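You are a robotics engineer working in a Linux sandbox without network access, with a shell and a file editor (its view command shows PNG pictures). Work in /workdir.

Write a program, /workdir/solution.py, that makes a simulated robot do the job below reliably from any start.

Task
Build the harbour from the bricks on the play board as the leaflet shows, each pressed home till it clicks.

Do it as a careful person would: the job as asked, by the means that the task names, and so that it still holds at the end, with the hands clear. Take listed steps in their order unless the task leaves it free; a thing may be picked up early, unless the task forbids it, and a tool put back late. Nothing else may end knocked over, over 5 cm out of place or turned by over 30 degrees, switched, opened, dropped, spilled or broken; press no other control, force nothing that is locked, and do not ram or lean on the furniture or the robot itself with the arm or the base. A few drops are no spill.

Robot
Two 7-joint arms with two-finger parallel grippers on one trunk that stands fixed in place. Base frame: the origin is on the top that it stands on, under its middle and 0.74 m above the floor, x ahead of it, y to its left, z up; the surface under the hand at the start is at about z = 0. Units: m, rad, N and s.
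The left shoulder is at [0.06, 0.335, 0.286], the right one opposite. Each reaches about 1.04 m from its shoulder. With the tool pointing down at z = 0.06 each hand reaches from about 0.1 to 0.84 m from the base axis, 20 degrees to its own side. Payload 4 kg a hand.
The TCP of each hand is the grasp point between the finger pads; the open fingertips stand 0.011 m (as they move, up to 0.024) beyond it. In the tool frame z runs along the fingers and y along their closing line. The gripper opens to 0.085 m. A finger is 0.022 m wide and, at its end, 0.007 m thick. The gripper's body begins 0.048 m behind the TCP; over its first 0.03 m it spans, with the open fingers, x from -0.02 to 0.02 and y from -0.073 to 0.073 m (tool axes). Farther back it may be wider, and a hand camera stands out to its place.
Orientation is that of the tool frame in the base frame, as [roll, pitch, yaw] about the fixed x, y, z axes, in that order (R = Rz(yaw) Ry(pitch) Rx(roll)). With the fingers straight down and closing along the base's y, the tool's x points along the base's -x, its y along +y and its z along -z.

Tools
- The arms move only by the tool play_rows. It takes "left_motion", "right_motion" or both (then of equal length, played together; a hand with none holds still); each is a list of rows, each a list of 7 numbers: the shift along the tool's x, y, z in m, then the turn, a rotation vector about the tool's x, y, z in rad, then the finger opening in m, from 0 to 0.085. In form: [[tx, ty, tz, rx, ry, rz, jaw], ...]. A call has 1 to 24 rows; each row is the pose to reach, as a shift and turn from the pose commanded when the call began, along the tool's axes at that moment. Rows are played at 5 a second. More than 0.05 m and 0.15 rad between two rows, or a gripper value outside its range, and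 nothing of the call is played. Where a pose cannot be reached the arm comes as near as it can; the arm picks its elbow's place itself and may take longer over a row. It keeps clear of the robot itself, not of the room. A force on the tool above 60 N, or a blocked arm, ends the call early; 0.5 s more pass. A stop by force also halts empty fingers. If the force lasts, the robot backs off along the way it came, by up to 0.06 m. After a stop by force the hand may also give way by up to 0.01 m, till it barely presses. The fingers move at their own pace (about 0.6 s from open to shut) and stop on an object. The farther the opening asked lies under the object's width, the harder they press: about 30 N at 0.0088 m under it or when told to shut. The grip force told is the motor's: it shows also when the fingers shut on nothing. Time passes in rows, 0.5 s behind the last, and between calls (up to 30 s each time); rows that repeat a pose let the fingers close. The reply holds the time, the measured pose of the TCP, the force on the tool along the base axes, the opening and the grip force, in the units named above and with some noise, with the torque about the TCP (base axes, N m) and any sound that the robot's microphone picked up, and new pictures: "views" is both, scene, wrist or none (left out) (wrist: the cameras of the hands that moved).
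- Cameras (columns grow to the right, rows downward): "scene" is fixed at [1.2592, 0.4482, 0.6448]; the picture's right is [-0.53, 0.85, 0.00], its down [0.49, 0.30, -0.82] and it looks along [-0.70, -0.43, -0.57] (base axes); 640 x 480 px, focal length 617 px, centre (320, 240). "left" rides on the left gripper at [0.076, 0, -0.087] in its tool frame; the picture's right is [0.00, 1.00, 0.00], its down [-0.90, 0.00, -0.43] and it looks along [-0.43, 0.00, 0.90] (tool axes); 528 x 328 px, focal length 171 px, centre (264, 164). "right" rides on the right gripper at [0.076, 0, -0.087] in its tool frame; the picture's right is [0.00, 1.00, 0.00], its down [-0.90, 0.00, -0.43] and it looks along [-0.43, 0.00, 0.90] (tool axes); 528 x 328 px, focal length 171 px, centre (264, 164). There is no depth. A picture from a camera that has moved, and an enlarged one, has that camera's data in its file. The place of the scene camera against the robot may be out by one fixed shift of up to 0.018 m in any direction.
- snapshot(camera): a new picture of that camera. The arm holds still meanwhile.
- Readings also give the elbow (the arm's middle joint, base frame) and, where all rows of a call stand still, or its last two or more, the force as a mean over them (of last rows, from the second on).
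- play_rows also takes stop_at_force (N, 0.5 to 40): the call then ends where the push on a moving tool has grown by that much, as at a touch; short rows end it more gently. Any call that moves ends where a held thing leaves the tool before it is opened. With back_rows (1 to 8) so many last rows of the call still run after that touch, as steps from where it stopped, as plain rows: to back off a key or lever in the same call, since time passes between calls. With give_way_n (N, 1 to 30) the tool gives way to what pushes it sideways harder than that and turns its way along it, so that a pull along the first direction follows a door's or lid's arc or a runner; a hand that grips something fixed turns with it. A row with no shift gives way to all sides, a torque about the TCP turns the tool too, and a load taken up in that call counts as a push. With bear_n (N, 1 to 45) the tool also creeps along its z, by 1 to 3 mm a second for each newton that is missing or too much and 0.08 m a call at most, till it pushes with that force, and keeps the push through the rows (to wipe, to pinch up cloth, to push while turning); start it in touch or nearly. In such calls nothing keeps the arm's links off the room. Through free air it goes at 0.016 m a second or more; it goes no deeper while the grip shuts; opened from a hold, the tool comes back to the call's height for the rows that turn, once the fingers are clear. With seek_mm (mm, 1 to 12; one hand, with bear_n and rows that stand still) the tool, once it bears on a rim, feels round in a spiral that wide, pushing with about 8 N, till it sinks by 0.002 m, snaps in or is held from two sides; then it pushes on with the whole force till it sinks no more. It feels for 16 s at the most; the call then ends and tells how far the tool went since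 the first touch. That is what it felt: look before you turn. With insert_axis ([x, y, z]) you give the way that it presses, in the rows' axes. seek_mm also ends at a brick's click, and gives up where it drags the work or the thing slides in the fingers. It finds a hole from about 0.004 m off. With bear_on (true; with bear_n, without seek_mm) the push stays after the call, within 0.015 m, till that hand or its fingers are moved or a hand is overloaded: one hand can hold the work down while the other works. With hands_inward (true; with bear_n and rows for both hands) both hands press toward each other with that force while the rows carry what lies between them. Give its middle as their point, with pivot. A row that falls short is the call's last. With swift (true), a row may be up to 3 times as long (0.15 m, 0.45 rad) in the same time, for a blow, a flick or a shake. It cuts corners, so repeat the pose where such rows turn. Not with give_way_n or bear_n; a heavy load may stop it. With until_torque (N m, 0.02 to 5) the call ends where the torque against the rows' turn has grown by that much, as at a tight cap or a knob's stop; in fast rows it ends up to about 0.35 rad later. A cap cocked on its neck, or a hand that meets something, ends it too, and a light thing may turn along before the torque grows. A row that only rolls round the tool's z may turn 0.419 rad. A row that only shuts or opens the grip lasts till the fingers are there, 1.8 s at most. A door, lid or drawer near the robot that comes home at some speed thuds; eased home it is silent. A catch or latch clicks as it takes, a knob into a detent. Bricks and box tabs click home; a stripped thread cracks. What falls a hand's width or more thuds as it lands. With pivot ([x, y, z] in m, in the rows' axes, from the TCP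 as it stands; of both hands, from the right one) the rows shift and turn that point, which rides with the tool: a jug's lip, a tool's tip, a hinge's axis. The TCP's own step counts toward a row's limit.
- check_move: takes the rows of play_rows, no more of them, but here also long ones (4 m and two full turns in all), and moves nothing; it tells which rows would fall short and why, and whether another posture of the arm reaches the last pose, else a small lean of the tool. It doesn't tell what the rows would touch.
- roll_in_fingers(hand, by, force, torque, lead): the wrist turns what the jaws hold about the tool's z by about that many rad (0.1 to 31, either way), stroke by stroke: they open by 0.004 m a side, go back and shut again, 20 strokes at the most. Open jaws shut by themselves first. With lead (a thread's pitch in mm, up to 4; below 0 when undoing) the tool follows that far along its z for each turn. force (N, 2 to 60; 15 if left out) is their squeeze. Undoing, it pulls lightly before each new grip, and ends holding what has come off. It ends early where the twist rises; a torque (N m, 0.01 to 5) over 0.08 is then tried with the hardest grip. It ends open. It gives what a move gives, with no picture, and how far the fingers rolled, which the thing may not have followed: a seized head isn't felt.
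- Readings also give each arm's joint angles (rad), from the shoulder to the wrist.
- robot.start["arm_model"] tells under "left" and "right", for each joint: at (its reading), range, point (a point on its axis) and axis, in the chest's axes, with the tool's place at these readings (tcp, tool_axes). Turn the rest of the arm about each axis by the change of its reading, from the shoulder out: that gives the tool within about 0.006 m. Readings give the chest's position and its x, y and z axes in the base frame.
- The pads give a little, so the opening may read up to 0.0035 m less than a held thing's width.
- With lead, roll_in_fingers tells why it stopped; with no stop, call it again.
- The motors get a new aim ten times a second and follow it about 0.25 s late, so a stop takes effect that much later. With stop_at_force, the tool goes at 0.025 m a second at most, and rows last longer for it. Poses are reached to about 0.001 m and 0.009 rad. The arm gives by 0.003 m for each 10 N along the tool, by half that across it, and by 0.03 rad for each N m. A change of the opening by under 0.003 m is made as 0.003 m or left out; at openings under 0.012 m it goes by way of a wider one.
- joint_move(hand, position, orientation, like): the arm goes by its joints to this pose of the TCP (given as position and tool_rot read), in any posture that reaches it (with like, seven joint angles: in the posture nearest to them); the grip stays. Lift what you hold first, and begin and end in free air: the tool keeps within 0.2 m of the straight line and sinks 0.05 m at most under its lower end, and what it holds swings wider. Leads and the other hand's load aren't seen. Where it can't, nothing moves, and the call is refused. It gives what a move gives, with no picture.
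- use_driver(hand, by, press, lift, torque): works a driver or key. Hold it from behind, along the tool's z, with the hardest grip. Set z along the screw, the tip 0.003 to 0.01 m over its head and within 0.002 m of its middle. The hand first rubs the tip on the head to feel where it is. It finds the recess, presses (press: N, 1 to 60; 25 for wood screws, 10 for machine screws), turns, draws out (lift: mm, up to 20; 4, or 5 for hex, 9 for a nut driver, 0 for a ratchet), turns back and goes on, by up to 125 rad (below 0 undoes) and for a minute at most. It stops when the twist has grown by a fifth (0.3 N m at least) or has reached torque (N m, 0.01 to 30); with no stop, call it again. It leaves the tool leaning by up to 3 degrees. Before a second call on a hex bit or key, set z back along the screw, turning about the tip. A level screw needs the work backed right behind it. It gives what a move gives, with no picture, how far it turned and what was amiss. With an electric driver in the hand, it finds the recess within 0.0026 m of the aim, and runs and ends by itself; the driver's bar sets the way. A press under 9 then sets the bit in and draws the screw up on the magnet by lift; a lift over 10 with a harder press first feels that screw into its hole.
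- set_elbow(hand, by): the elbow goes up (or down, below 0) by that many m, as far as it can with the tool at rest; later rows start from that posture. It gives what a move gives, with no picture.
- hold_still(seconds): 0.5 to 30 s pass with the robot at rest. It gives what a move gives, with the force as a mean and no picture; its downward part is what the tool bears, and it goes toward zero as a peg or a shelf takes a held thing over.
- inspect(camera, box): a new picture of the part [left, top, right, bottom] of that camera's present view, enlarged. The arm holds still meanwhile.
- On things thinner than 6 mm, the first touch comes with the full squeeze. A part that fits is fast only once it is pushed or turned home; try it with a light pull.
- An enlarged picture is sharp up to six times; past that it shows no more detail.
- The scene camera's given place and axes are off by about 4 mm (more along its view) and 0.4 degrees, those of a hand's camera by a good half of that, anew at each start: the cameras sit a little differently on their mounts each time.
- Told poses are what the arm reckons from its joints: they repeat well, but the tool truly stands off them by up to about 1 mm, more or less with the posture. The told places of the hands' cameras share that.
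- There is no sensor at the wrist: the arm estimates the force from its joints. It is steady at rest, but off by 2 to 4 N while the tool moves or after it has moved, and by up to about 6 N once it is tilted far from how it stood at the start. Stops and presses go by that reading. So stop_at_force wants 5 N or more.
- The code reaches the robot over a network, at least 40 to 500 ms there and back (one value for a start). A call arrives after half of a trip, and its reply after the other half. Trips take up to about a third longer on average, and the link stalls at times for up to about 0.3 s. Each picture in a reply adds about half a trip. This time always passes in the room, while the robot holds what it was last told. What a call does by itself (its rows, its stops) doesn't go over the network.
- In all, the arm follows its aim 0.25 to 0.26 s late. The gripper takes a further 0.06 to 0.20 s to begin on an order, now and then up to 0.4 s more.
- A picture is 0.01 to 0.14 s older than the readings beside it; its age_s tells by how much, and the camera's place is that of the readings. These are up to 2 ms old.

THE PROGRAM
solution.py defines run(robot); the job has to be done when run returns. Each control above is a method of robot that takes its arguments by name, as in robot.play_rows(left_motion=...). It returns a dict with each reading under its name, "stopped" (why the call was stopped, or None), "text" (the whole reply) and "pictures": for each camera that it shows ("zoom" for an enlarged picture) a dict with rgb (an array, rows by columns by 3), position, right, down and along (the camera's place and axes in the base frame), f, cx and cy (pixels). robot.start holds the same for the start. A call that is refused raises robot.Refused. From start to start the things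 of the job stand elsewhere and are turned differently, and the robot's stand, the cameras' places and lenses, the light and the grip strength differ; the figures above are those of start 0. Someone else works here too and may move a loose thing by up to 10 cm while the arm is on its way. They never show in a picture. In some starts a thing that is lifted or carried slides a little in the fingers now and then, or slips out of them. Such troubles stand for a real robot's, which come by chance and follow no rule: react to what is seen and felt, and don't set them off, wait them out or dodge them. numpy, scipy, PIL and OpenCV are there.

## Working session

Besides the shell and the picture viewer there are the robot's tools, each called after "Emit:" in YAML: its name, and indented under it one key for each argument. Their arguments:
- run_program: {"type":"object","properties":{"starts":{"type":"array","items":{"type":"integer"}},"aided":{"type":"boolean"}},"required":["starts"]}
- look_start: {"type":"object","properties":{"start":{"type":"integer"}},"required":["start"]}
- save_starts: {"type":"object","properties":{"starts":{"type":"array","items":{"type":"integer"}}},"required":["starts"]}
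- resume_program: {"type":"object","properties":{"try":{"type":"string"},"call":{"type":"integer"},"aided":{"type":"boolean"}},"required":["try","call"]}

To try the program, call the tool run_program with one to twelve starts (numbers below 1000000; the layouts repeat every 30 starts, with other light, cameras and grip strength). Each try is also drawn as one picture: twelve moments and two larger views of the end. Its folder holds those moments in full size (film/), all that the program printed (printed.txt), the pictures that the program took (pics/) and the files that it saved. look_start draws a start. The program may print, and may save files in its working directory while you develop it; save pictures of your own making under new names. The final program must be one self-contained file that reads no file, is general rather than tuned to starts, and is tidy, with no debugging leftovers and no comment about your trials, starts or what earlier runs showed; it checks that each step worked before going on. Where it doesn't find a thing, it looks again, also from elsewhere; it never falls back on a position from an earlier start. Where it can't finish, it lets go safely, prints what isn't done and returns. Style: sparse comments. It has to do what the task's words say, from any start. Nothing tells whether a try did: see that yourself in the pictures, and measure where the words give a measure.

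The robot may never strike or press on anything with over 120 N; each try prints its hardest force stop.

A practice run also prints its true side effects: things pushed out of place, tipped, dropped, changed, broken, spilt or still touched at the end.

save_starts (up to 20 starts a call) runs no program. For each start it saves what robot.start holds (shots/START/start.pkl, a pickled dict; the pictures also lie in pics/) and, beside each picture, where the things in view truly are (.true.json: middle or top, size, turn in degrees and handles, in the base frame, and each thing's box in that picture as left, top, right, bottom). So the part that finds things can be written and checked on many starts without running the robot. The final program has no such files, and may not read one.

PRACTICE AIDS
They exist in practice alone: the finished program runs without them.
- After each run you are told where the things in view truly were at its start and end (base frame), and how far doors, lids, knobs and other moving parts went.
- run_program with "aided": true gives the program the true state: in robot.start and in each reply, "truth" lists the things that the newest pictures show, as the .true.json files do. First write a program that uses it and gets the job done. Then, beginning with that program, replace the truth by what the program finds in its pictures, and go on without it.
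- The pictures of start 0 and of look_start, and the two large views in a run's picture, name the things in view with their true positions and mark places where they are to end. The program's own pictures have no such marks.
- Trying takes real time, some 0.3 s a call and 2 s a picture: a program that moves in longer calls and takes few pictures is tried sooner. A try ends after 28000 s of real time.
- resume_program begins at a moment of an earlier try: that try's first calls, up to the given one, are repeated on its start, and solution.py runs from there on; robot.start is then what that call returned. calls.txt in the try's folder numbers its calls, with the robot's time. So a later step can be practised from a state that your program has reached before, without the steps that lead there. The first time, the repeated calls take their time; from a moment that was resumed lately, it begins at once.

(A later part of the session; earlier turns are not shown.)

```bash
cd /workdir; cat src/d_arm.py src/e_plan.py
```

```text
# ---------------------------------------------------------------- the arms

UPPER_ARM, FOREARM = 0.4208, 0.3143
NEAREST, FARTHEST = 0.265, 0.722
ROW_TURN = 0.14
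UPRIGHT = [0.0, -0.1, 0.0, 1.8, 0.0, 1.5, 0.0]


def tool_yaw(T):
    return np.arctan2(T[1, 0] + T[0, 1], T[0, 0] - T[1, 1])


def lean(T):
    return np.pi - tilt(T)


def apart(A, B):
    """How far two poses differ, with a degree counted as a millimetre."""
    error = inverse(A) @ B
    return max(np.linalg.norm(error[:3, 3]), np.linalg.norm(rotvec(error)) / DEG * MM)


def backed(T, by):
    return shifted(T, -by * T[:3, 2])


def line(start, goal, step):
    """Poses from start to goal, no farther apart than a row may be."""
    way, spin = goal[:3, 3] - start[:3, 3], rotvec(inverse(start) @ goal)
    count = max(1, int(np.ceil(max(np.linalg.norm(way) / step, np.linalg.norm(spin) / ROW_TURN))))
    return [frame(start[:3, :3] @ turn(t * spin), start[:3, 3] + t * way) for t in np.arange(1, count + 1) / count]


class Mishap(Exception):
    """A step did not work out."""


class Link:
    """The robot's controls; counts the bricks that were heard to click home, less those that popped off again."""

    def __init__(self, robot):
        self.robot, self.start, self.snapped = robot, robot.start, 0

    def call(self, control, **arguments):
        try:
            reply = getattr(self.robot, control)(**arguments)
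        except self.robot.Refused as refusal:
            raise Mishap(f'{control} was refused ({refusal})') from refusal
        heard = str(reply.get('heard'))
        self.snapped += heard.count('click') - heard.count('pop')
        return reply


class Hand:
    """One arm with its gripper and its camera."""

    def __init__(self, link, name):
        self.link, self.name = link, name
        self.read(link.start)
        arm = link.start['arm_model'][name]
        self.shoulder = np.array([*arm['point'][0][:2], arm['point'][1][2]]) + link.start['chest position']
        self.sense = -np.sign(np.dot(arm['axis'][6], self.pose[:3, 2]))
        self.rest, self.barred = self.drawn_in(0), []
        self.lens = View.of(link.start['pictures'][name])
        self.mount = inverse(self.pose) @ self.lens.pose
        self.correction, self.gain = np.eye(4), np.ones(3)
        self.jaw = WIDE_OPEN

    def read(self, reply):
        def reading(key):
            return np.array(reply[f'{self.name}_{key}'], float)

        self.pose = frame(Rotation.from_euler('xyz', reading('tool_rot')).as_matrix(), reading('position'))
        self.force, self.opening = reading('contact_force'), float(reading('opening'))
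        self.joints = reading('joint angles')

    def drawn_in(self, outward):
        """The tool's pose close to the shoulder, with the arm swung out to its own side by this angle."""
        R = pointing_down(outward * np.sign(self.shoulder[1]))
        return frame(R, self.shoulder * (1, 1, 0) + R @ (0.23, 0, -0.36))

    def wrist(self, T):
        return T[:3, 3] - WRIST * T[:3, 2] - self.shoulder

    def posture(self, T):
        """The wrist's distance from the shoulder, its bend and its twist, with the elbow up."""
        wrist = self.wrist(T)
        along, reach = unit(wrist), np.linalg.norm(wrist)
        span = np.clip(reach, 0.12, 0.734)
        foot = (UPPER_ARM ** 2 - FOREARM ** 2 + span ** 2) / (2 * span)
        rise = np.sqrt(UPPER_ARM ** 2 - foot ** 2) * unit(Z - along[2] * along)
        forearm = unit((span - foot) * along - rise) @ T[:3, :3]
        return reach, np.arccos(forearm[2]), np.arctan2(forearm[1], forearm[0])

    def strain(self, T):
        """Near zero for an easy pose, infinite for one that the arm cannot take."""
        reach, bend, twist = self.posture(T)
        if not (NEAREST < reach < FARTHEST and 0.25 < bend < 1.95 and abs(twist) < 2.5):
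            return np.inf
        if any(np.linalg.norm(self.wrist(T)[:2] - self.wrist(P)[:2]) < 0.04 and T[:3, 0] @ P[:3, 0] > 0.9
               for P in self.barred):
            return np.inf
        return (twist / 2.5) ** 4 + (max(0, reach - 0.68, 0.32 - reach) / 0.035) ** 2 + max(0, 0.5 - bend) * 6

    def within_reach(self, T, farthest=FARTHEST + 0.006):
        wrist = self.wrist(T)
        out = np.linalg.norm(wrist[:2])
        low, high = np.sqrt(np.maximum(np.array([NEAREST, farthest]) ** 2 - wrist[2] ** 2, 0.2 ** 2))
        return shifted(T, (np.clip(out, low, high) - out) * unit(wrist * (1, 1, 0)))

    def spin_to(self, goal):
        """The turn about the vertical that leads to the goal without passing the wrist's stop."""
        here, there = (np.arctan2(*self.wrist(T)[1::-1]) for T in (self.pose, goal))
        about = self.posture(goal)[2] - self.sense * self.joints[6] + wrap(there - here)
        return about + wrap(tool_yaw(goal) - tool_yaw(self.pose) - about)

    def play(self, poses, **options):
        """Follows the poses; False if the motion was stopped."""
        base = self.pose
        for part in np.array_split(np.array(poses), -(-len(poses) // 21)):
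            rows = [[*map(float, T[:3, 3]), *map(float, rotvec(T)), float(self.jaw)] for T in inverse(base) @ part]
            reply = self.link.call('play_rows', **{f'{self.name}_motion': rows}, **options)
            self.read(reply)
            if reply['stopped']:
                note('stopped', self.name, reply['stopped'], self.force)  #D
                return False
            base = part[-1]
        return True

    def follow(self, poses):
        """Follows a route; where the tool leans, by short parts between which the elbow is kept up."""
        if max(map(lean, poses)) < 25 * DEG:
            return self.play(poses)
        for start in range(0, len(poses), 6):
            if not self.play(line(self.pose, poses[start], 0.045) + poses[start + 1:start + 6]):
                return False
            if self.wound_up:
                self.raise_elbow()
        return True

    def glide(self, goal, step=0.02, **options):
        return self.play(line(self.pose, goal, step), **options)

    def set_jaw(self, opening):
        self.jaw = opening
        self.play([self.pose])

    @property
    def wound_up(self):
        return abs(self.joints[2]) > 0.6

    def raise_elbow(self):
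        before = self.joints  #D
        self.read(self.link.call('set_elbow', hand=self.name, by=0.3))
        note('elbow', self.name, before, self.joints)  #D

    def unwind(self):
        """Goes to the rest pose by the joints, with the elbow upright again."""
        angles = Rotation.from_matrix(self.rest[:3, :3]).as_euler('xyz')
        if self.pose[2, 3] < 0.3:
            self.glide(self.within_reach(shifted(self.pose, (0.34 - self.pose[2, 3]) * Z)))
        try:
            self.read(self.link.call('joint_move', hand=self.name, position=self.rest[:3, 3].tolist(),
                                     orientation=angles.tolist(), like=UPRIGHT))
        except Mishap:
            self.raise_elbow()
        note('unwound', self.name, self.joints, apart(self.pose, self.rest) / MM)  #D

    def press(self, home, most, insist):
        """Bears down towards a pose by steps, until a click or this force.

        After a click a light push stays on, so that the opening fingers do not prise the brick off.
        """
        idle, snapped = self.force, self.link.snapped
        out = unit(self.wrist(home) * (1, 1, 0))

        def sunk(T, by):
            # Under a push from below the arm yields outwards and pitches, which is made up for.
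            return frame(turn(1.6 * by * np.cross(Z, out)) @ T[:3, :3], T[:3, 3] - by * (Z + 0.2 * out))

        touch = shifted(home, 3 * MM * Z)
        aim = sunk(touch, 7 * MM)
        self.play(line(self.pose, touch, 2 * MM) + line(touch, aim, 2 * MM))
        depth = aim[2, 3]
        for _ in range(7):
            force, off = self.force - idle, (self.pose - home)[:3, 3]
            note('press', off / MM, force, rotvec(self.pose @ inverse(home)) @ np.c_[out, np.cross(Z, out)] / DEG, self.link.snapped - snapped)  #D
            perched = off[2] > 4.3 * MM and not insist
            if self.link.snapped > snapped or force[2] > most - 2 or off[2] < -3 * MM or perched:
                break
            give = np.clip((self.pose[2, 3] - depth) / max(force[2], 5), 0.3 * MM, 0.7 * MM)
            by, side = give * min(8, most - force[2]), force * (1, 1, 0)
            ease = 0.15 * MM * max(0, np.linalg.norm(side) - 2.5) * unit(side) - 0.4 * off * (1, 1, 0)
            depth -= by
            self.glide(shifted(sunk(self.pose, by), ease), 3 * MM)
        clicked = self.link.snapped > snapped
        self.glide(sunk(self.pose, min(0, depth - self.pose[2, 3] + 4 * MM * clicked)), 6 * MM)
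        return clicked

    def fingers(self):
        return [solid.moved(self.pose) for solid in fingers(round(self.opening / MM)) + [PALM]]

    def picture(self, point=None, radius=None):
        """The camera's whole view, or an enlarged one that shows a ball round the point."""
        size = self.lens.size
        if point is None:
            left, top, zoom = 0, 0, 1
        else:
            camera = View(self.lens.rgb, self.pose @ self.mount, self.lens.f, self.lens.centre)
            pixels = camera.project(point + radius * circle(8))
            low, high = pixels.min(0), pixels.max(0)
            zoom = np.clip((size / (high - low)).min(), 1, 6)
            left, top = np.clip((low + high - size / zoom) / 2, 0, size - size / zoom).astype(int)
        if zoom < 1.15:
            picture = self.link.call('snapshot', camera=self.name)['pictures'][self.name]
        else:
            width, height = (size / zoom).astype(int)
            corners = [int(v) for v in (left, top, left + width, top + height)]
            picture = self.link.call('inspect', camera=self.name, box=corners)['pictures']['zoom']
        view = View.of(picture)
        return View(view.rgb, self.pose @ self.correction @ self.mount, view.f, view.centre)

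    def calibrate(self):
        """Finds how the camera truly sits from where it sees the open pads; False if they are not seen clearly."""
        view, marks = self.picture(apply(self.pose, (11 * MM, 0, -8 * MM)), 50 * MM), pad_marks()
        matcher = Matcher(view, np.zeros_like(view.usable), 28)
        tries = [matcher.best(marks, shifted(self.pose, depth * view.pose[:3, 2]))[1]
                 for depth in np.arange(-12, 12.1, 0.8) * MM]
        fit = max((refine([view], marks, T, spread(0.01, 0.003), (3, 2, 2, 1.5, 1.5, 1.5), anchor=self.pose)
                   for T in tries), key=lambda f: f.evidence)
        if fit.support > 0.6:
            self.correction = inverse(fit.pose) @ self.pose @ self.correction
        note('calibrated', self.name, round(fit.support, 2), self.correction[:3, 3] / MM, rotvec(self.correction) / MM)  #D
        return fit.support > 0.75

    def trim(self, too_high):
        """Corrects the camera's place along its view, where it shows a known height wrongly."""
        excess = too_high - np.clip(too_high, -MM, MM)
        self.correction = shifted(self.correction, 0.4 * excess * self.mount[:3, 2])


# ---------------------------------------------------------------- planning

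HOVER = 36 * MM
STAGING = 10


class Bundle:
    """Solids stacked for quick tests."""

    def __init__(self, solids):
        self.corners, self.planes = (np.stack([np.resize(a, (max(map(len, arrays)), a.shape[1])) for a in arrays])
                                     for arrays in ([s.corners for s in solids], [s.planes for s in solids]))


@lru_cache(None)
def empty_hand(millimetres):
    return Bundle(fingers(millimetres) + [PALM] + HOUSING)


def hand_body(opening, load=None):
    if load is None:
        return empty_hand(round(opening / MM))
    return Bundle(fingers(round(opening / MM)) + [PALM] + HOUSING + [load])


def surroundings(board):
    """Room to keep free beside the board: the counter with what stands on it, and the leaflet."""
    x, y = board.half
    return [Solid(apply(board.pose, corners)) for corners in (
        box((-x - 0.5, 0.058), (y + 0.058, y + 0.4), (-0.1, 0.183)),
        box((-x - 0.5, 0.03), (y + 0.135, y + 0.4), (0, 0.45)),
        np.vstack([box((-x - 0.3, -x - 0.02), (-0.29, 0.29), [0]), box((-x - 0.3, -x - 0.13), (-0.29, 0.29), [0.31])]))]


def column(place, radius, low, high):
    return Solid(np.vstack([radius * circle(8) + (*place[:2], z) for z in (low, high)]))


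class Space:
    """What a hand has to keep clear of: small things, fixtures and the ground."""

    def __init__(self, board, things, fixtures):
        self.board, self.count = board, len(things)
        self.solids = Bundle(things + fixtures)
        self.middles = self.solids.corners.mean(1)[:, :2]

    def gaps(self, body, T, lifts=np.zeros(1)):
        """Least distances to the three, for each of the lifts."""
        near = np.linalg.norm(self.middles - T[:2, 3], axis=1) < 0.24
        near[self.count:] = True
        corners, planes = self.solids.corners[near], self.solids.planes[near]
        own_corners, own_planes = apply(T, body.corners), body.planes @ inverse(T)

        def beyond(planes, corners, sign):
            distance = corners.transpose(1, 0, 2) @ planes[..., :3].reshape(-1, 3).T
            distance = distance.min(0).reshape(len(corners), *planes.shape[:2]) + planes[..., 3]
            return (distance + sign * lifts[:, None, None, None] * planes[..., 2]).max(-1)

        gap = np.maximum(beyond(planes, own_corners, 1).swapaxes(1, 2), beyond(own_planes, corners, -1)).min(-1)
        points = np.vstack([*own_corners, *(own_corners[:2] + np.roll(own_corners[:2], 4, axis=1)) / 2])
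        split = near[:self.count].sum()
        return (gap[:, :split].min(1, initial=1), gap[:, split:].min(1),
                (points[:, 2] - self.board.ground(points)).min() + lifts)

    def crowding(self, body, T):
        """Zero with room to spare, infinite if the body would touch something."""
        things, fixtures, ground = np.ravel(self.gaps(body, T)) / MM
        if things < 1.5 or fixtures < 0 or ground < 0.8:
            return np.inf
        return 0.4 * max(0, 6 - things) + 0.1 * max(0, 15 - fixtures) + 0.5 * max(0, 3 - ground)


def route(hand, goal, space, body, low):
    """Poses that lead the hand to the goal, clear of everything; with low, no higher than that needs."""
    start, spin = hand.pose, hand.spin_to(goal)
    way = goal[:3, 3] - start[:3, 3]
    rest = rotvec(start[:3, :3].T @ turn(-spin * Z) @ goal[:3, :3])
    length, turning = np.linalg.norm(way[:2]), abs(spin) + np.linalg.norm(rest)
    lifts = np.arange(0, 0.36, 0.008)
    best = None
    for begin, end in ((0, 1), (0.5, 1), (0, 0.5)):
        shares = np.linspace(0, 1, 2 + int(max(length / 0.025, turning / (end - begin) / 0.26)))
        floor = np.full_like(shares, min(start[2, 3], goal[2, 3])) if low else start[2, 3] + shares * way[2]
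        poses, heights = [], []
        for share, z in zip(shares, floor):
            t = np.clip((share - begin) / (end - begin), 0, 1)
            T = frame(turn(t * spin * Z) @ start[:3, :3] @ turn(t * rest), (*(start[:2, 3] + share * way[:2]), z))
            things, fixtures, ground = space.gaps(body, hand.within_reach(T), lifts)
            free = (things > 10 * MM) & (fixtures > -2 * MM) & (ground > 10 * MM)
            poses.append(T)
            heights.append(z + lifts[free.argmax() if free.any() else np.argmax(np.minimum(things, fixtures))])
        heights[0], heights[-1] = max(heights[0], start[2, 3]), max(heights[-1], goal[2, 3])
        raised = np.mean(heights - floor)
        if best is None or raised < best[0] - 0.015:
            best = raised, poses, np.array(heights), shares * length, floor
        if best[0] < 0.015:
            break
    _, poses, heights, along, floor = best
    slack = np.where(heights > floor, 0.03, 0)[:, None]
    heights = (heights[:, None] - 1.2 * np.maximum(np.abs(along[:, None] - along) - slack, 0) - 1e3 * (heights <= floor)[:, None])
    heights = np.maximum(heights.max(0), floor)
    corners = [hand.within_reach(shifted(T, (z - T[2, 3]) * Z)) for T, z in zip(poses, heights)]
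    return even_rows([start, *corners, goal], 0.03 if low else 0.042)


def even_rows(corners, step):
    """Rows along a chain of poses, as long as the limits allow, with a row at each sharp corner."""
    fine = [T for a, b in zip(corners, corners[1:]) for T in line(a, b, step / 4)]
    rows, last = [], corners[0]
    for T, after in zip(fine, fine[1:] + fine[-1:]):
        ahead = inverse(last) @ after
        before, beyond = T[:3, 3] - last[:3, 3], after[:3, 3] - T[:3, 3]
        sharp = min(np.linalg.norm(before), np.linalg.norm(beyond)) > MM and unit(before) @ unit(beyond) < 0.6
        if sharp or T is after or np.linalg.norm(ahead[:3, 3]) > step or np.linalg.norm(rotvec(ahead)) > ROW_TURN:
            rows.append(T)
            last = T
    return rows


@dataclass
class Grasp:
    """The hold is the tool's pose in the brick's frame."""
    cost: float
    hand: Hand
    brick: Brick
    hold: np.ndarray
    width: float
    opening: float

    @property
    def tool(self):
        return self.brick.pose @ self.hold

    @property
    def secure(self):
        return -6 * MM < self.hand.opening - self.width < 4 * MM

    @property
    def load(self):
        return hull_of(self.brick.shape).moved(inverse(self.hold))


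def approaches(brick):
    """Turns of the tool in a brick's frame that set the pads on it, each with a cost."""
    down, upright = -brick.pose[2, :3], tilt(brick.pose) < 45 * DEG
    if brick.shape != 'round':
        axes = [X, Y, Z]
    else:
        axes = list(circle(24)[:12]) if upright else [Z, unit(np.cross(Z, down + 1e-3 * X))]
        axes += [X, Y] * int(tilt(brick.pose) > 135 * DEG)
    for closing in axes + [-axis for axis in axes]:
        if abs(closing @ down) > 0.68 or upright and abs(closing[2]) > 0.5:
            continue
        straight = -Z if upright else unit(down - closing * (closing @ down))
        awkward = 25 * (brick.shape == 'slope' and abs(closing[1]) < 0.5)
        if awkward and abs(closing @ down) > 0.4:
            continue
        rolls = (0,) if awkward else (0, 12, -12, 24, -24)
        for pitch, roll in product((0, 8, -8, 16, -16, 26, -26, 36, -36, 46, -46, 56, -56), rolls):
            z = turn(pitch * DEG * closing) @ straight
            R = np.c_[np.cross(closing, z), closing, z] @ turn(roll * DEG * X)
            yield awkward + abs(roll) * 0.6 + abs(pitch) * 0.06 * upright, R, roll == 0


def turns_to_right(shape, down):
    """How many times a brick that lies with this way down has to be turned over."""
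    if down[2] < -0.7:
        return 0
    return 2 if down[2] > 0.5 or shape == '2x6' and abs(down[1]) > 0.7 else 1


def landings(shape, hold):
    """Ways to set a held brick down: turns still to do after it, the face it lies on, its turn as it is let go."""
    model = model_of(shape)
    solid, towards = model.solids[0], hold[:3, 2]
    faces = [-Z, Z, unit(towards * (1, 1, 0) + 1e-3 * X)] if shape == 'round' else [-Z, *(
        sign * face for face in lying_faces(shape) for sign in (1, -1) if (solid.planes[:, :3] @ face * sign).max() > 0.99)]
    for face in (face for face in faces if abs(face @ hold[:3, 1]) < 0.45):
        angle = np.arccos(np.clip(face @ towards, -1, 1))
        limit = (27 if face @ hold[:3, 0] > 0 else 57) * DEG
        axis = unit(np.cross(face, towards))
        short = max(0, angle - limit)
        falls = turn((short + 10 * DEG * (short > 0)) * axis) @ face
        weight = solid.corners.mean(0)
        exits = -(solid.planes @ (*weight, 1)) / np.maximum(solid.planes[:, :3] @ falls, 1e-9)
        if short < 45 * DEG and solid.planes[exits.argmin(), :3] @ face > 0.9:
            yield turns_to_right(shape, face), face, facing_down(turn(short * axis) @ face), short


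def seating(hand, seat, hold, width, space):
    """The cost and the tool's pose for pressing a brick in this hold onto its seat."""
    best = np.inf, None
    nx = SHAPES[seat.shape][0]
    grip = apply(hold, (0, 0, fingertip(width) - 6 * MM))
    if lean(hold) > 13 * DEG or np.linalg.norm(grip[:2]) > (7 if nx == 2 else 14) * MM:
        return best
    for quarters in range(0, 4, SHAPES[seat.shape][3]):
        T = seat.pose @ frame(turn(quarters * np.pi / 2 * Z)) @ hold
        cost = max(hand.strain(T), hand.strain(shifted(T, HOVER * Z)))
        if cost < best[0]:
            cost += space.crowding(hand_body(width + 7 * MM), T)
            if cost < best[0]:
                best = cost, T
    return best


def plan_grasp(brick, seat, spaces, limit=np.inf):
    """The best way to take a brick on its way to the seat (or, with no seat, just to move it), or None."""
    model, ways = brick.model, []
    turns = turns_to_right(brick.shape, -brick.pose[2, :3])
    for cost, R, square in approaches(brick):
        width = np.ptp(model.outline @ R[:, 1])
        centre = model.centre + R[:, 1] * (np.ptp(model.outline @ R[:, 1]) / 2 + (model.outline @ R[:, 1]).min()
                                           - model.centre @ R[:, 1])
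        T = brick.pose @ frame(R, centre - fingertip(min(width, WIDE_OPEN)) * R[:, 2])
        if width > 76 * MM or lean(T) > 60 * DEG:
            continue
        cost += 2 * lean(T) ** 2 + 2 * (width > 50 * MM)
        strains = [(hand, hand.strain(T)) for hand in spaces]
        direct = square and seat is not None and lean(R) < 10 * DEG
        for hand, strain in strains:
            if strain < np.inf:
                ways.append((cost + strain + STAGING * (not direct), direct, hand, R, centre, width))
    depths = ((4.6, 0), (2.4, 0.3), (0, 1.5), (-2.5, 4))
    if brick.shape == 'plate':
        depths = ((2.1, 0), (4.6, 1), (1.2, 1.5), (0.2, 4), (-1.2, 12))
    best = None
    for base, direct, hand, R, centre, width in sorted(ways, key=lambda way: way[0]):
        if base >= limit:
            break
        left = min((landing[0] + landing[3] / 3 for landing in landings(brick.shape, frame(R))), default=np.inf)
        base += STAGING * left * (1.5 if left >= turns > 0 else 1)
        long = np.ptp(model.corners @ R[:, 0]) > 55 * MM and abs(R[2, 0]) < 0.75
        slides = ((0, 0), (4.5, 0.9)) + (((12, 2.4), (22, 4.4)) if long else ((9, 5),) * (brick.shape != 'round'))
        options = sorted({(shallow + off + tight, depth, side * slide, gap) for (depth, shallow), (slide, off), side, (gap, tight)
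                          in product(depths, slides, (1, -1), ((14, 0), (8, 1.5)))})
        for extra, depth, slide, gap in options:
            cost = base + extra
            if cost >= limit:
                break
            hold = frame(R, centre + R @ (slide * MM, 0, depth * MM - fingertip(width)))
            opening, T = min(width + gap * MM, WIDE_OPEN), brick.pose @ hold
            space = spaces[hand]
            worst = min(np.ravel(space.gaps(hand_body(opening), T))) if extra == 0 else 0
            if worst < -16 * MM - 16 * MM * long:
                break
            cost += space.crowding(hand_body(opening), T)
            if cost < limit:
                closed = space.gaps(hand_body(width), T)[2][0]
                cost += np.inf if closed < 0.5 * MM or hand.strain(T) == np.inf else 0
            if cost < limit and direct:
                cost += min(STAGING, seating(hand, seat, hold, width, space)[0])
            if cost < limit:
                best, limit = Grasp(cost, hand, brick, hold, width, opening), cost
    return best


def resting(model, R, spot):
    """The pose of a brick in this attitude with its lowest point at the spot's height."""
    return frame(R, spot - ((model.outline - model.centre) @ R[2]).min() * Z - R @ model.centre)


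def square_holds(shape):
    """The plain holds from straight above."""
    place = model_of(shape).centre + (fingertip(2 * PITCH) - (1.2 if shape == 'plate' else 2.4) * MM) * Z
    return [frame(pointing_down(yaw), place) for yaw in np.arange(4) * np.pi / 2 if SHAPES[shape][3] == 1 or yaw % np.pi == 0]


def plan_rest(grasp, seat, spaces, board, keep_off):
    """Where to set a held brick down so that it is easy to take again: the tool's pose and the brick's, or None."""
    hand, shape, space = grasp.hand, grasp.brick.shape, spaces[grasp.hand]
    model = model_of(shape)
    spots = apply(board.pose, plane_grid(*(np.arange(-h, h, 0.02) for h in board.half), BOARD_TOP).reshape(-1, 3))
    spots = spots[board.inset(spots) > model.radius + 0.015]
    things = [Solid(None, planes) for planes in space.solids.planes[:space.count]]
    room = np.min([solid.distance(spots + 4 * MM * Z) for solid in things]
                  + [solid.distance(spots + 4 * MM * Z) - 0.025 for solid in keep_off], 0) - model.radius
    aim = hand.pose[:3, 3] if seat is None else (hand.pose[:3, 3] + seat.centre) / 2
    costs = 6 * np.linalg.norm((spots - aim)[:, :2], axis=1) + 150 * np.maximum(0.03 - room, 0)
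    costs += 30 * np.maximum(model.radius + 0.07 - board.inset(spots), 0)
    onward = [] if seat is None else [(taker, hold, seating(taker, seat, hold, 2 * PITCH, spaces[taker])[0])
                                      for taker in spaces for hold in square_holds(shape)]
    onward = [way for way in onward if way[2] < np.inf]
    body, ways = hand_body(min(grasp.width + 10 * MM, WIDE_OPEN)), []
    for turns, face, R, short in landings(shape, grasp.hold):
        for spot, cost in zip(spots[room > 5 * MM], costs[room > 5 * MM]):
            ways += [(cost + STAGING * (turns + short / 3), turns, spot, yaw, R, face) for yaw in range(0, 360, 30)]
    best, limit, later = None, np.inf, {}
    for cost, turns, spot, yaw, R, face in sorted(ways, key=lambda way: way[0]):
        if cost >= limit:
            break
        T = resting(model, turn(yaw * DEG * Z) @ R, spot) @ grasp.hold
        pose = resting(model, turn(yaw * DEG * Z) @ facing_down(face), spot)
        cost += max(hand.strain(T), hand.strain(shifted(T, 0.04 * Z)))
        if cost < limit and onward and turns == 0:
            after, taker, hold = min(((taker.strain(pose @ hold) + toll, taker, hold) for taker, hold, toll in onward),
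                                     key=lambda way: way[0])
            if cost + after < limit:
                after += spaces[taker].crowding(hand_body(46 * MM), pose @ hold)
            cost += min(after, STAGING) - min(way[2] for way in onward)
        if cost < limit:
            T = shifted(T, max(0, 1.5 * MM - space.gaps(body, T)[2][0]) * Z)
            cost += space.crowding(body, T)
        if cost < limit and onward and turns:
            if (yaw, *face) not in later:
                again = plan_grasp(Brick(grasp.brick.colour, shape, pose), seat, spaces, STAGING * (turns + 1.5))
                later[(yaw, *face)] = max(0, again.cost - STAGING * (turns + 0.5)) if again else STAGING
            cost += later[(yaw, *face)]
        if cost < limit:
            best, limit = (T, pose), cost
    return best
```

```bash
cd /workdir; sed -n 1,380p src/f_job.py
```

```text
# ---------------------------------------------------------------- keeping track of the workplace

class Impasse(Exception):
    """The job cannot be finished."""


@lru_cache(None)
def harbour(built):
    """The plate with these bricks on it."""
    return assembly([('base', np.eye(4))] + [(seat.shape, seat.pose) for seat in built])


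class Workplace:
    """What is known of the board, the plate and the bricks, and how the hands get about among them."""

    def __init__(self, robot):
        self.link = Link(robot)
        self.hands = [Hand(self.link, name) for name in ('left', 'right')]
        self.board = self.plate = self.held = self.last_seen = None
        self.seats, self.built, self.loose, self.letdowns = seats(), [], [], []
        self.surveyed = self.plate_known = self.lost = False
        self.afield = 0.0

    def to_do(self):
        return [seat for seat in self.seats if seat not in self.built]

    def standing(self):
        return [seat.moved(self.plate) for seat in self.built]

    def base(self):
        return [] if self.plate is None else [hull_of('base').moved(self.plate)]

    def fixtures(self, hand):
        """The surroundings, both shoulders, and the parked hand with all that lies behind it."""
        parked = next(h for h in self.hands if h is not hand).rest[:3, 3]
        away = frame(turn(np.arctan2(*(parked - self.board.point(0, 0))[1::-1]) * Z), parked)
        return surroundings(self.board) + [column(h.shoulder, 0.06, 0, 0.34) for h in self.hands] + [
            Solid(apply(away, box((-0.1, 1), (-1, 1), (-0.15, 1))))]

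    def spaces(self, without=()):
        things = self.base() + [brick.hull for brick in self.standing() + self.loose if brick not in without]
        return {hand: Space(self.board, things, self.fixtures(hand)) for hand in self.hands}

    def park(self, hand):
        if apart(hand.pose, hand.rest) > 0.02:
            self.travel(hand, hand.rest)
        if hand.wound_up:
            hand.unwind()

    def bring(self, hand, goal, opening=None):
        """Takes a hand to a pose in free air, after parking the other."""
        for other in self.hands:
            if other is not hand or hand.wound_up and not self.held:
                self.park(other)
        self.travel(hand, goal, opening)

    def travel(self, hand, goal, opening=None):
        load = self.held.load if self.held and self.held.hand is hand else None
        hand.jaw = hand.jaw if opening is None else opening
        body, idle = hand_body(max(hand.opening, hand.jaw), load), hand.force
        for _ in range(2):
            arrived = hand.follow(route(hand, goal, self.spaces()[hand], body, load is not None))
            if not arrived or np.linalg.norm(hand.force) > max(14, np.linalg.norm(idle)):
                self.plate_known = False
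                if lean(goal) > 25 * DEG:
                    hand.barred.append(goal)
                raise Mishap(f'the {hand.name} hand was stopped on its way')
            if apart(hand.pose, goal) < 4 * MM:
                return
            note('short', hand.name, (hand.pose - goal)[:3, 3] / MM, round(apart(hand.pose, goal) / MM), hand.joints, np.array(hand.posture(goal)))  #D
        if apart(hand.pose, goal) > 12 * MM:
            hand.barred.append(goal)
            hand.unwind()
            raise Mishap(f'the {hand.name} hand fell short')

    def look(self, hand, point=None, radius=None):
        view = hand.picture(point, radius)
        view.hide(hand.fingers())
        if self.held and self.held.hand is hand:
            view.hide([self.held.load.moved(hand.pose)], 2 * MM / view.pixel_size(hand.pose[:3, 3]))
        bare = self.board.mask(view)
        for solid in self.base() + [brick.hull for brick in self.standing() + self.loose]:
            if view.pixel_size(solid.corners).min() > 0:
                bare &= 1 - view.mask_of(solid.corners, 2)
        hand.gain = view.balance(bare, hand.gain)
        return view

    def blockers(self, brick):
        return [b.body for b in self.standing() + self.loose if 5 * MM < np.linalg.norm(b.centre - brick.centre) < 0.12]

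    def study(self, view, covered=()):
        """Confirms or forgets the loose bricks that a sharp picture shows whole, and adds new ones."""
        doubtful = []
        for brick in list(self.loose):
            if view.pixel_size(brick.centre) > 0.8 * MM or not view.shows(brick.hull.corners).all():
                continue
            blockers = self.blockers(brick)
            fit = settle(view, brick.shape, brick.pose, self.board, blockers)
            if fit.share < 0.6:
                continue
            colour, filled = colour_of(view, brick.shape, fit.pose, blockers)
            brick.pose, brick.support = fit.pose, fit.support * (colour == brick.colour and filled > 0.5)
            if brick.support < 0.66:
                self.loose.remove(brick)
                doubtful += [brick] if brick.support > 0.45 else []
                note('doubt', brick, brick.centre, round(fit.support, 2), colour, round(filled, 2))  #D
        supports = self.base() + [brick.hull for brick in self.standing()]
        found = new_bricks(view, self.board, self.standing() + self.loose, supports, self.afield, covered)
        # The leaflet's pictures look like bricks.
        found = [b for b in found if all(solid.distance(b.centre) > 0 for solid in surroundings(self.board))]
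        for brick in doubtful:
            rivals = [b for b in found if b.hull.distance(brick.centre) < 0 or brick.hull.distance(b.centre) < 0]
            if all(b.support < brick.support + (0.03 if str(b) == str(brick) else -0.02) for b in rivals):
                found = [b for b in found if b not in rivals] + [brick]
        self.loose += found
        note('found', [f'{b} {b.centre.round(3)} t{tilt(b.pose) / DEG:.0f} s{b.support:.2f}' for b in found]) if found else 0  #D

    def scan(self, hand, point, radius, covered=()):
        """Takes an overview and enlarges every spot in it that is not accounted for."""
        overview, seen = self.look(hand, point, radius), []
        for brick in list(self.loose):
            if overview.shows(brick.hull.corners).all():
                colour, filled = colour_of(overview, brick.shape, brick.pose, self.blockers(brick))
                if colour and filled < 0.25:
                    self.loose.remove(brick)
                    note('gone', brick, brick.centre)  #D
        while len(seen) < 16:
            strays = blobs(overview, self.board, self.standing() + self.loose, self.afield, covered)
            spots = [p for p in (overview.at_height(middle(blob), 20 * MM) for _, blob, _ in strays)
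                     if np.linalg.norm(p - point) < 1.6 * radius and all(np.linalg.norm(p - q) > 0.025 for q in seen)]
            if not spots:
                break
            seen.append(min(spots, key=lambda p: np.linalg.norm(p - point)))
            self.study(self.look(hand, seen[-1], 0.07), covered)

    def overlook(self, point, height, turned=0.0):
        """Brings the nearer hand above a point, or the one that holds a brick."""
        hand = self.held.hand if self.held else min(self.hands, key=lambda h: np.linalg.norm(h.shoulder - point))
        yaw = np.arctan2(*(point - hand.shoulder)[1::-1]) + turned
        goal = frame(pointing_down(yaw), (*point[:2], height))
        if self.held:
            goal = shifted(goal, -0.05 * goal[:3, 0])
        self.bring(hand, hand.within_reach(goal, 0.695), None if self.held else WIDE_OPEN)
        return hand

    def track_plate(self, hand, view, point):
        """Corrects the plate's pose from a close picture; False if the picture does not bear it out."""
        blockers = [brick.body for brick in self.loose if np.linalg.norm(brick.centre - point) < 0.15]
        fit = fit_plate(view, harbour(tuple(self.built)), self.plate, np.array([*point[:2], BOARD_TOP + THIN]), blockers)
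        note('plate', round(fit.support, 2), round(fit.length, 2), (inverse(self.plate) @ fit.pose)[:3, 3] / MM)  #D
        self.plate_known = fit.support > 0.48
        if self.plate_known:
            self.plate = fit.pose
        if fit.support > 0.75:
            hand.trim(fit.pose[2, 3] - BOARD_TOP)
        return self.plate_known

    def plate_in_place(self, hand):
        """Whether the hand's wide view shows the plate's edges where they were; its studs alone look alike."""
        wide = self.look(hand)
        wide.hide([brick.hull for brick in self.standing() + self.loose if wide.pixel_size(brick.centre) > 0], 3)
        mismatch = plate_mismatch(wide, self.plate)
        note('mismatch', round(mismatch * 1e4, 1)) if mismatch > 0.5e-4 else 0  #D
        self.plate_known = mismatch < 1.2e-4
        return self.plate_known

    def inspect_plate(self, turned):
        """Looks at the plate from above, for its pose and for bricks that lie on it; False if it is not clearly seen."""
        hand, model = self.overlook(self.plate[:3, 3], 0.24, turned), harbour(tuple(self.built))
        rough = plate_by_colour(self.look(hand), self.plate[:3, 3], heading(self.plate))
        if rough is None:
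            return False
        view = self.look(hand, rough[:3, 3], 0.12)
        blockers = [brick.body for brick in self.loose if np.linalg.norm(brick.centre - rough[:3, 3]) < 0.17]
        fit = locate_plate(view, model, (self.plate, rough), blockers)
        note('review', round(fit.support, 2), (inverse(self.plate) @ fit.pose)[:3, 3] / MM, (inverse(fit.pose) @ rough)[:3, 3] / MM)  #D
        if fit.support < 0.5:
            self.plate = self.plate if self.built else rough
            return False
        self.plate, self.plate_known = fit.pose, True
        note('covered', len(covered_studs(view, model, self.plate)))  #D
        self.scan(hand, self.plate[:3, 3], 0.12, covered_studs(view, model, self.plate))
        return True

    def review_plate(self):
        if not any(map(self.inspect_plate, (0, 1.2, -1.2))):
            raise Mishap('the base plate is not clearly seen')

    def find_board(self):
        for attempt in range(3):
            for name in ('scene', 'left', 'right'):
                self.board = board_in_scene(View.of(self.link.call('snapshot', camera=name)['pictures'][name]))
                if self.board:
                    return
            for hand in self.hands:
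                hand.glide(shifted(hand.rest, (0.1 * attempt, 0, 0.03)), 0.04, stop_at_force=15)
        raise Mishap('the play board is not in sight')

    def choose_rests(self):
        """Lets each hand wait as far out to its side as the board's ends allow."""
        for hand in self.hands:
            for T in map(hand.drawn_in, np.arange(0, 80, 15) * DEG):
                if abs((inverse(self.board.pose) @ T)[1, 3]) < self.board.half[1] - 0.03:
                    hand.rest = T

    def survey(self):
        """Looks over the whole board from above each half of it."""
        self.find_board()
        self.choose_rests()
        sides, centre = (0.21, -0.21), self.board.point(0, 0)
        views = [self.look(self.overlook(self.board.point(-0.01, side), 0.36)) for side in sides]
        self.board = board_in_views(views, self.board)
        plates = [T for T in (plate_by_colour(view, centre, 0) for view in views) if T is not None]
        if not plates:
            raise Mishap('the base plate is not in sight')
        self.plate, self.last_seen = plates[-1], centre
        for side in sides[::-1]:
            self.scan(self.overlook(self.board.point(-0.01, side), 0.36), self.board.point(0, side), 0.2)
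        self.surveyed = True

    def tries_at(self, brick):
        return sum(np.linalg.norm(brick.centre - spot) < 0.02 for spot in self.letdowns)

    def candidates(self, seat):
        """The loose bricks for a seat, but for those that have twice been gone for in vain."""
        return [brick for brick in self.loose if str(brick) == str(seat) and self.tries_at(brick) < 2]

    def search(self, seat):
        """Looks for a brick from one place after another; after a loss, for all of its kind."""
        wanted = sum(str(other) == str(seat) for other in self.to_do()) if self.lost else 1
        places = [self.board.point(0, y) for y in np.linspace(-0.33, 0.33, 5)]
        places.sort(key=lambda p: np.linalg.norm(p - self.last_seen))
        views = ((0.24, 0, 0), (0.2, 1.4, 0), (0.2, -1.4, 0.09), (0.36, 0, 0.2))
        for (height, turned, afield), point in product(views, [self.last_seen] + places + [None]):
            if len(self.candidates(seat)) >= wanted:
                break
            self.afield = afield
            if point is None:
                self.inspect_plate(turned + 1.2 * (turned <= 0))
            else:
                self.scan(self.overlook(point, height, turned), point, 0.15 + afield)
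        self.lost = False
        if not self.candidates(seat):
            if not self.letdowns:
                raise Impasse(f'no {seat} is in sight')
            self.letdowns = []


# ---------------------------------------------------------------- building

POISE = 6.5 * MM


class Builder(Workplace):

    def __init__(self, robot):
        super().__init__(robot)
        self.site = None

    def effort(self, plate, limit=np.inf):
        """How hard the harbour is to build with the plate in this pose."""
        bricks, total = [seat.moved(plate) for seat in self.built + self.to_do()], 0
        if min(self.board.inset(brick.body.corners).min() for brick in bricks[len(self.built):]) < -4 * MM:
            return np.inf
        for k in reversed(range(len(self.built), len(bricks))):
            things, costs = [hull_of('base').moved(plate)] + [brick.hull for brick in bricks[:k]], []
            for hand in self.hands:
                space = Space(self.board, things, self.fixtures(hand))
                costs.append(min(seating(hand, bricks[k], hold, 2 * PITCH, space)[0] for hold in square_holds(bricks[k].shape)))
            total += min(costs) + min(max(costs), 5) / 2 + (np.inf if min(costs) > 4.5 else 0)
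            if total >= limit:
                return np.inf
        return total

    def choose_site(self):
        """Which way round to build, and the least shift of the plate that brings every seat within reach."""
        ways = [self.plate] + [self.plate @ frame(turn(np.pi * Z))] * (not self.built)
        inward = unit((self.board.point(-0.1, 0) - self.plate[:3, 3]) * (1, 1, 0))
        best, limit = None, np.inf
        for length in np.arange(0, 0.16, 0.015):
            for angle in (0, 0.4, -0.4, 0.8, -0.8) if length else (0,):
                shift = length * turn(angle * Z) @ inward
                for way in ways:
                    swept = hull_of('base').moved(shifted(way, shift))
                    toll = 300 * length + 8 * (length > 0) + 4 * sum(
                        swept.distance(brick.body.corners * (1, 1, 0) + 12 * MM * Z).min() < 5 * MM for brick in self.loose)
                    cost = toll + self.effort(shifted(way, shift), limit - toll) if toll < limit else np.inf
                    if cost < limit:
                        best, limit = (way, shift), cost
        if best is None:
            raise Mishap('there is no place for the plate within reach')
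        note('site', best[1], round(limit, 1))  #D
        return best

    def prepare_plate(self):
        self.plate, shift = self.choose_site()
        if shift.any():
            self.drag_plate(shift + 6 * MM * unit(shift))
        else:
            self.site = self.plate

    def drag_plate(self, shift):
        """Slides the plate over the board with the open fingertips on its studs."""
        goal = hull_of('base').moved(shifted(self.plate, shift))
        for brick in list(self.loose):
            if goal.distance(brick.body.corners * (1, 1, 0) + 12 * MM * Z).min() < 3 * MM:
                self.clear_away(brick, [goal])
        ways = []
        for (hand, space), ahead, yaw in product(self.spaces().items(), (0.015, 0.035), np.arange(12) * 30 * DEG):
            T = frame(pointing_down(yaw), self.plate[:3, 3] + ahead * unit(shift))
            T = shifted(T, (THIN + STUD_HEIGHT + fingertip(WIDE_OPEN) + 6 * MM) * Z)
            cost = sum(hand.strain(P) + space.crowding(hand_body(WIDE_OPEN), P) for P in (T, shifted(T, shift)))
            ways.append((cost + abs(T[:3, 1] @ unit(shift)) + 20 * ahead, hand, T))
        cost, hand, T = min(ways, key=lambda way: way[0])
        if cost == np.inf:
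            raise Mishap('the base plate is out of reach')
        self.bring(hand, hand.within_reach(shifted(T, 0.06 * Z)), WIDE_OPEN)
        if not self.plate_in_place(hand):
            return
        self.plate_known = False
        hand.glide(T)
        hand.glide(shifted(T, -9.5 * MM * Z), 1.5 * MM, stop_at_force=8)
        note('drag', hand.pose[:3, 3], hand.force)  #D
        hand.glide(shifted(hand.pose, shift), 8 * MM)
        hand.glide(shifted(hand.pose, 0.03 * Z))
        self.plate = shifted(self.plate, shift)

    def standoff(self, hand, T, by, body):
        """A pose some way back from T, along the tool if there is room for that."""
        space = self.spaces()[hand]
        ways = [hand.within_reach(P) for P in (backed(T, by), shifted(T, by * Z))]
        return max(ways, key=lambda P: min(space.gaps(body, P)[1][0], 5 * MM))

    def take(self, grasp):
        """Picks a brick up; False if things are not as they were, so that it has to be planned for anew."""
        hand, brick, body = grasp.hand, grasp.brick, hand_body(grasp.opening)
        planned, others, self.last_seen = brick.pose, set(self.loose), brick.centre
        self.bring(hand, self.standoff(hand, grasp.tool, 0.085, body), grasp.opening)
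        self.study(self.look(hand, brick.centre, 0.07))
        if brick not in self.loose:
            self.letdowns.append(brick.centre)
            self.scan(hand, brick.centre, 0.14)
            return False
        room = self.spaces([brick])[hand].crowding(body, grasp.tool)
        if apart(brick.pose, planned) > 8 * MM or room == np.inf or grasp.cost > 5 and others - set(self.loose):
            return False
        self.travel(hand, self.standoff(hand, grasp.tool, 0.04, body))
        view, blockers = self.look(hand, brick.centre, brick.model.radius + 0.015), self.blockers(brick)
        fit = settle(view, brick.shape, brick.pose, self.board, blockers)
        note('close', brick, round(fit.support, 2), round(fit.share, 2), (fit.pose - brick.pose)[:3, 3] / MM, f't{tilt(fit.pose) / DEG:.0f}')  #D
        self.letdowns.append(brick.centre)
        if fit.support < 0.45 or colour_of(view, brick.shape, fit.pose, blockers)[0] != brick.colour:
            self.loose.remove(brick)
            return False
        brick.pose = fit.pose
        above = backed(grasp.tool, 0.028)
        arrived = hand.play(line(hand.pose, above, 0.005) + line(above, grasp.tool, 0.005), stop_at_force=9)
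        if not arrived and apart(hand.pose, grasp.tool) > 3 * MM:
            hand.glide(above)
            raise Mishap(f'a finger met something beside the {brick}')
        note('at grasp', (inverse(grasp.tool) @ hand.pose)[:3, 3] / MM, hand.force)  #D
        hand.set_jaw(0.0)
        self.loose.remove(brick)
        self.held = grasp
        note('gripped', round(hand.opening / MM, 1), round(grasp.width / MM, 1), hand.force)  #D
        if not grasp.secure:
            raise Mishap(f'the fingers did not close on the {brick}')
        if not hand.glide(hand.within_reach(shifted(backed(hand.pose, 0.015), 0.02 * Z)), 0.012):
            raise Mishap(f'the {brick} was not lifted')
        self.check_hold(self.look(hand, apply(hand.pose @ inverse(grasp.hold), brick.model.centre), 0.045))
        self.letdowns.pop()
        return True

    def check_hold(self, view):
        grasp = self.held
        hand = grasp.hand
        if not grasp.secure:
            raise Mishap(f'the {grasp.brick} has slipped out')
```

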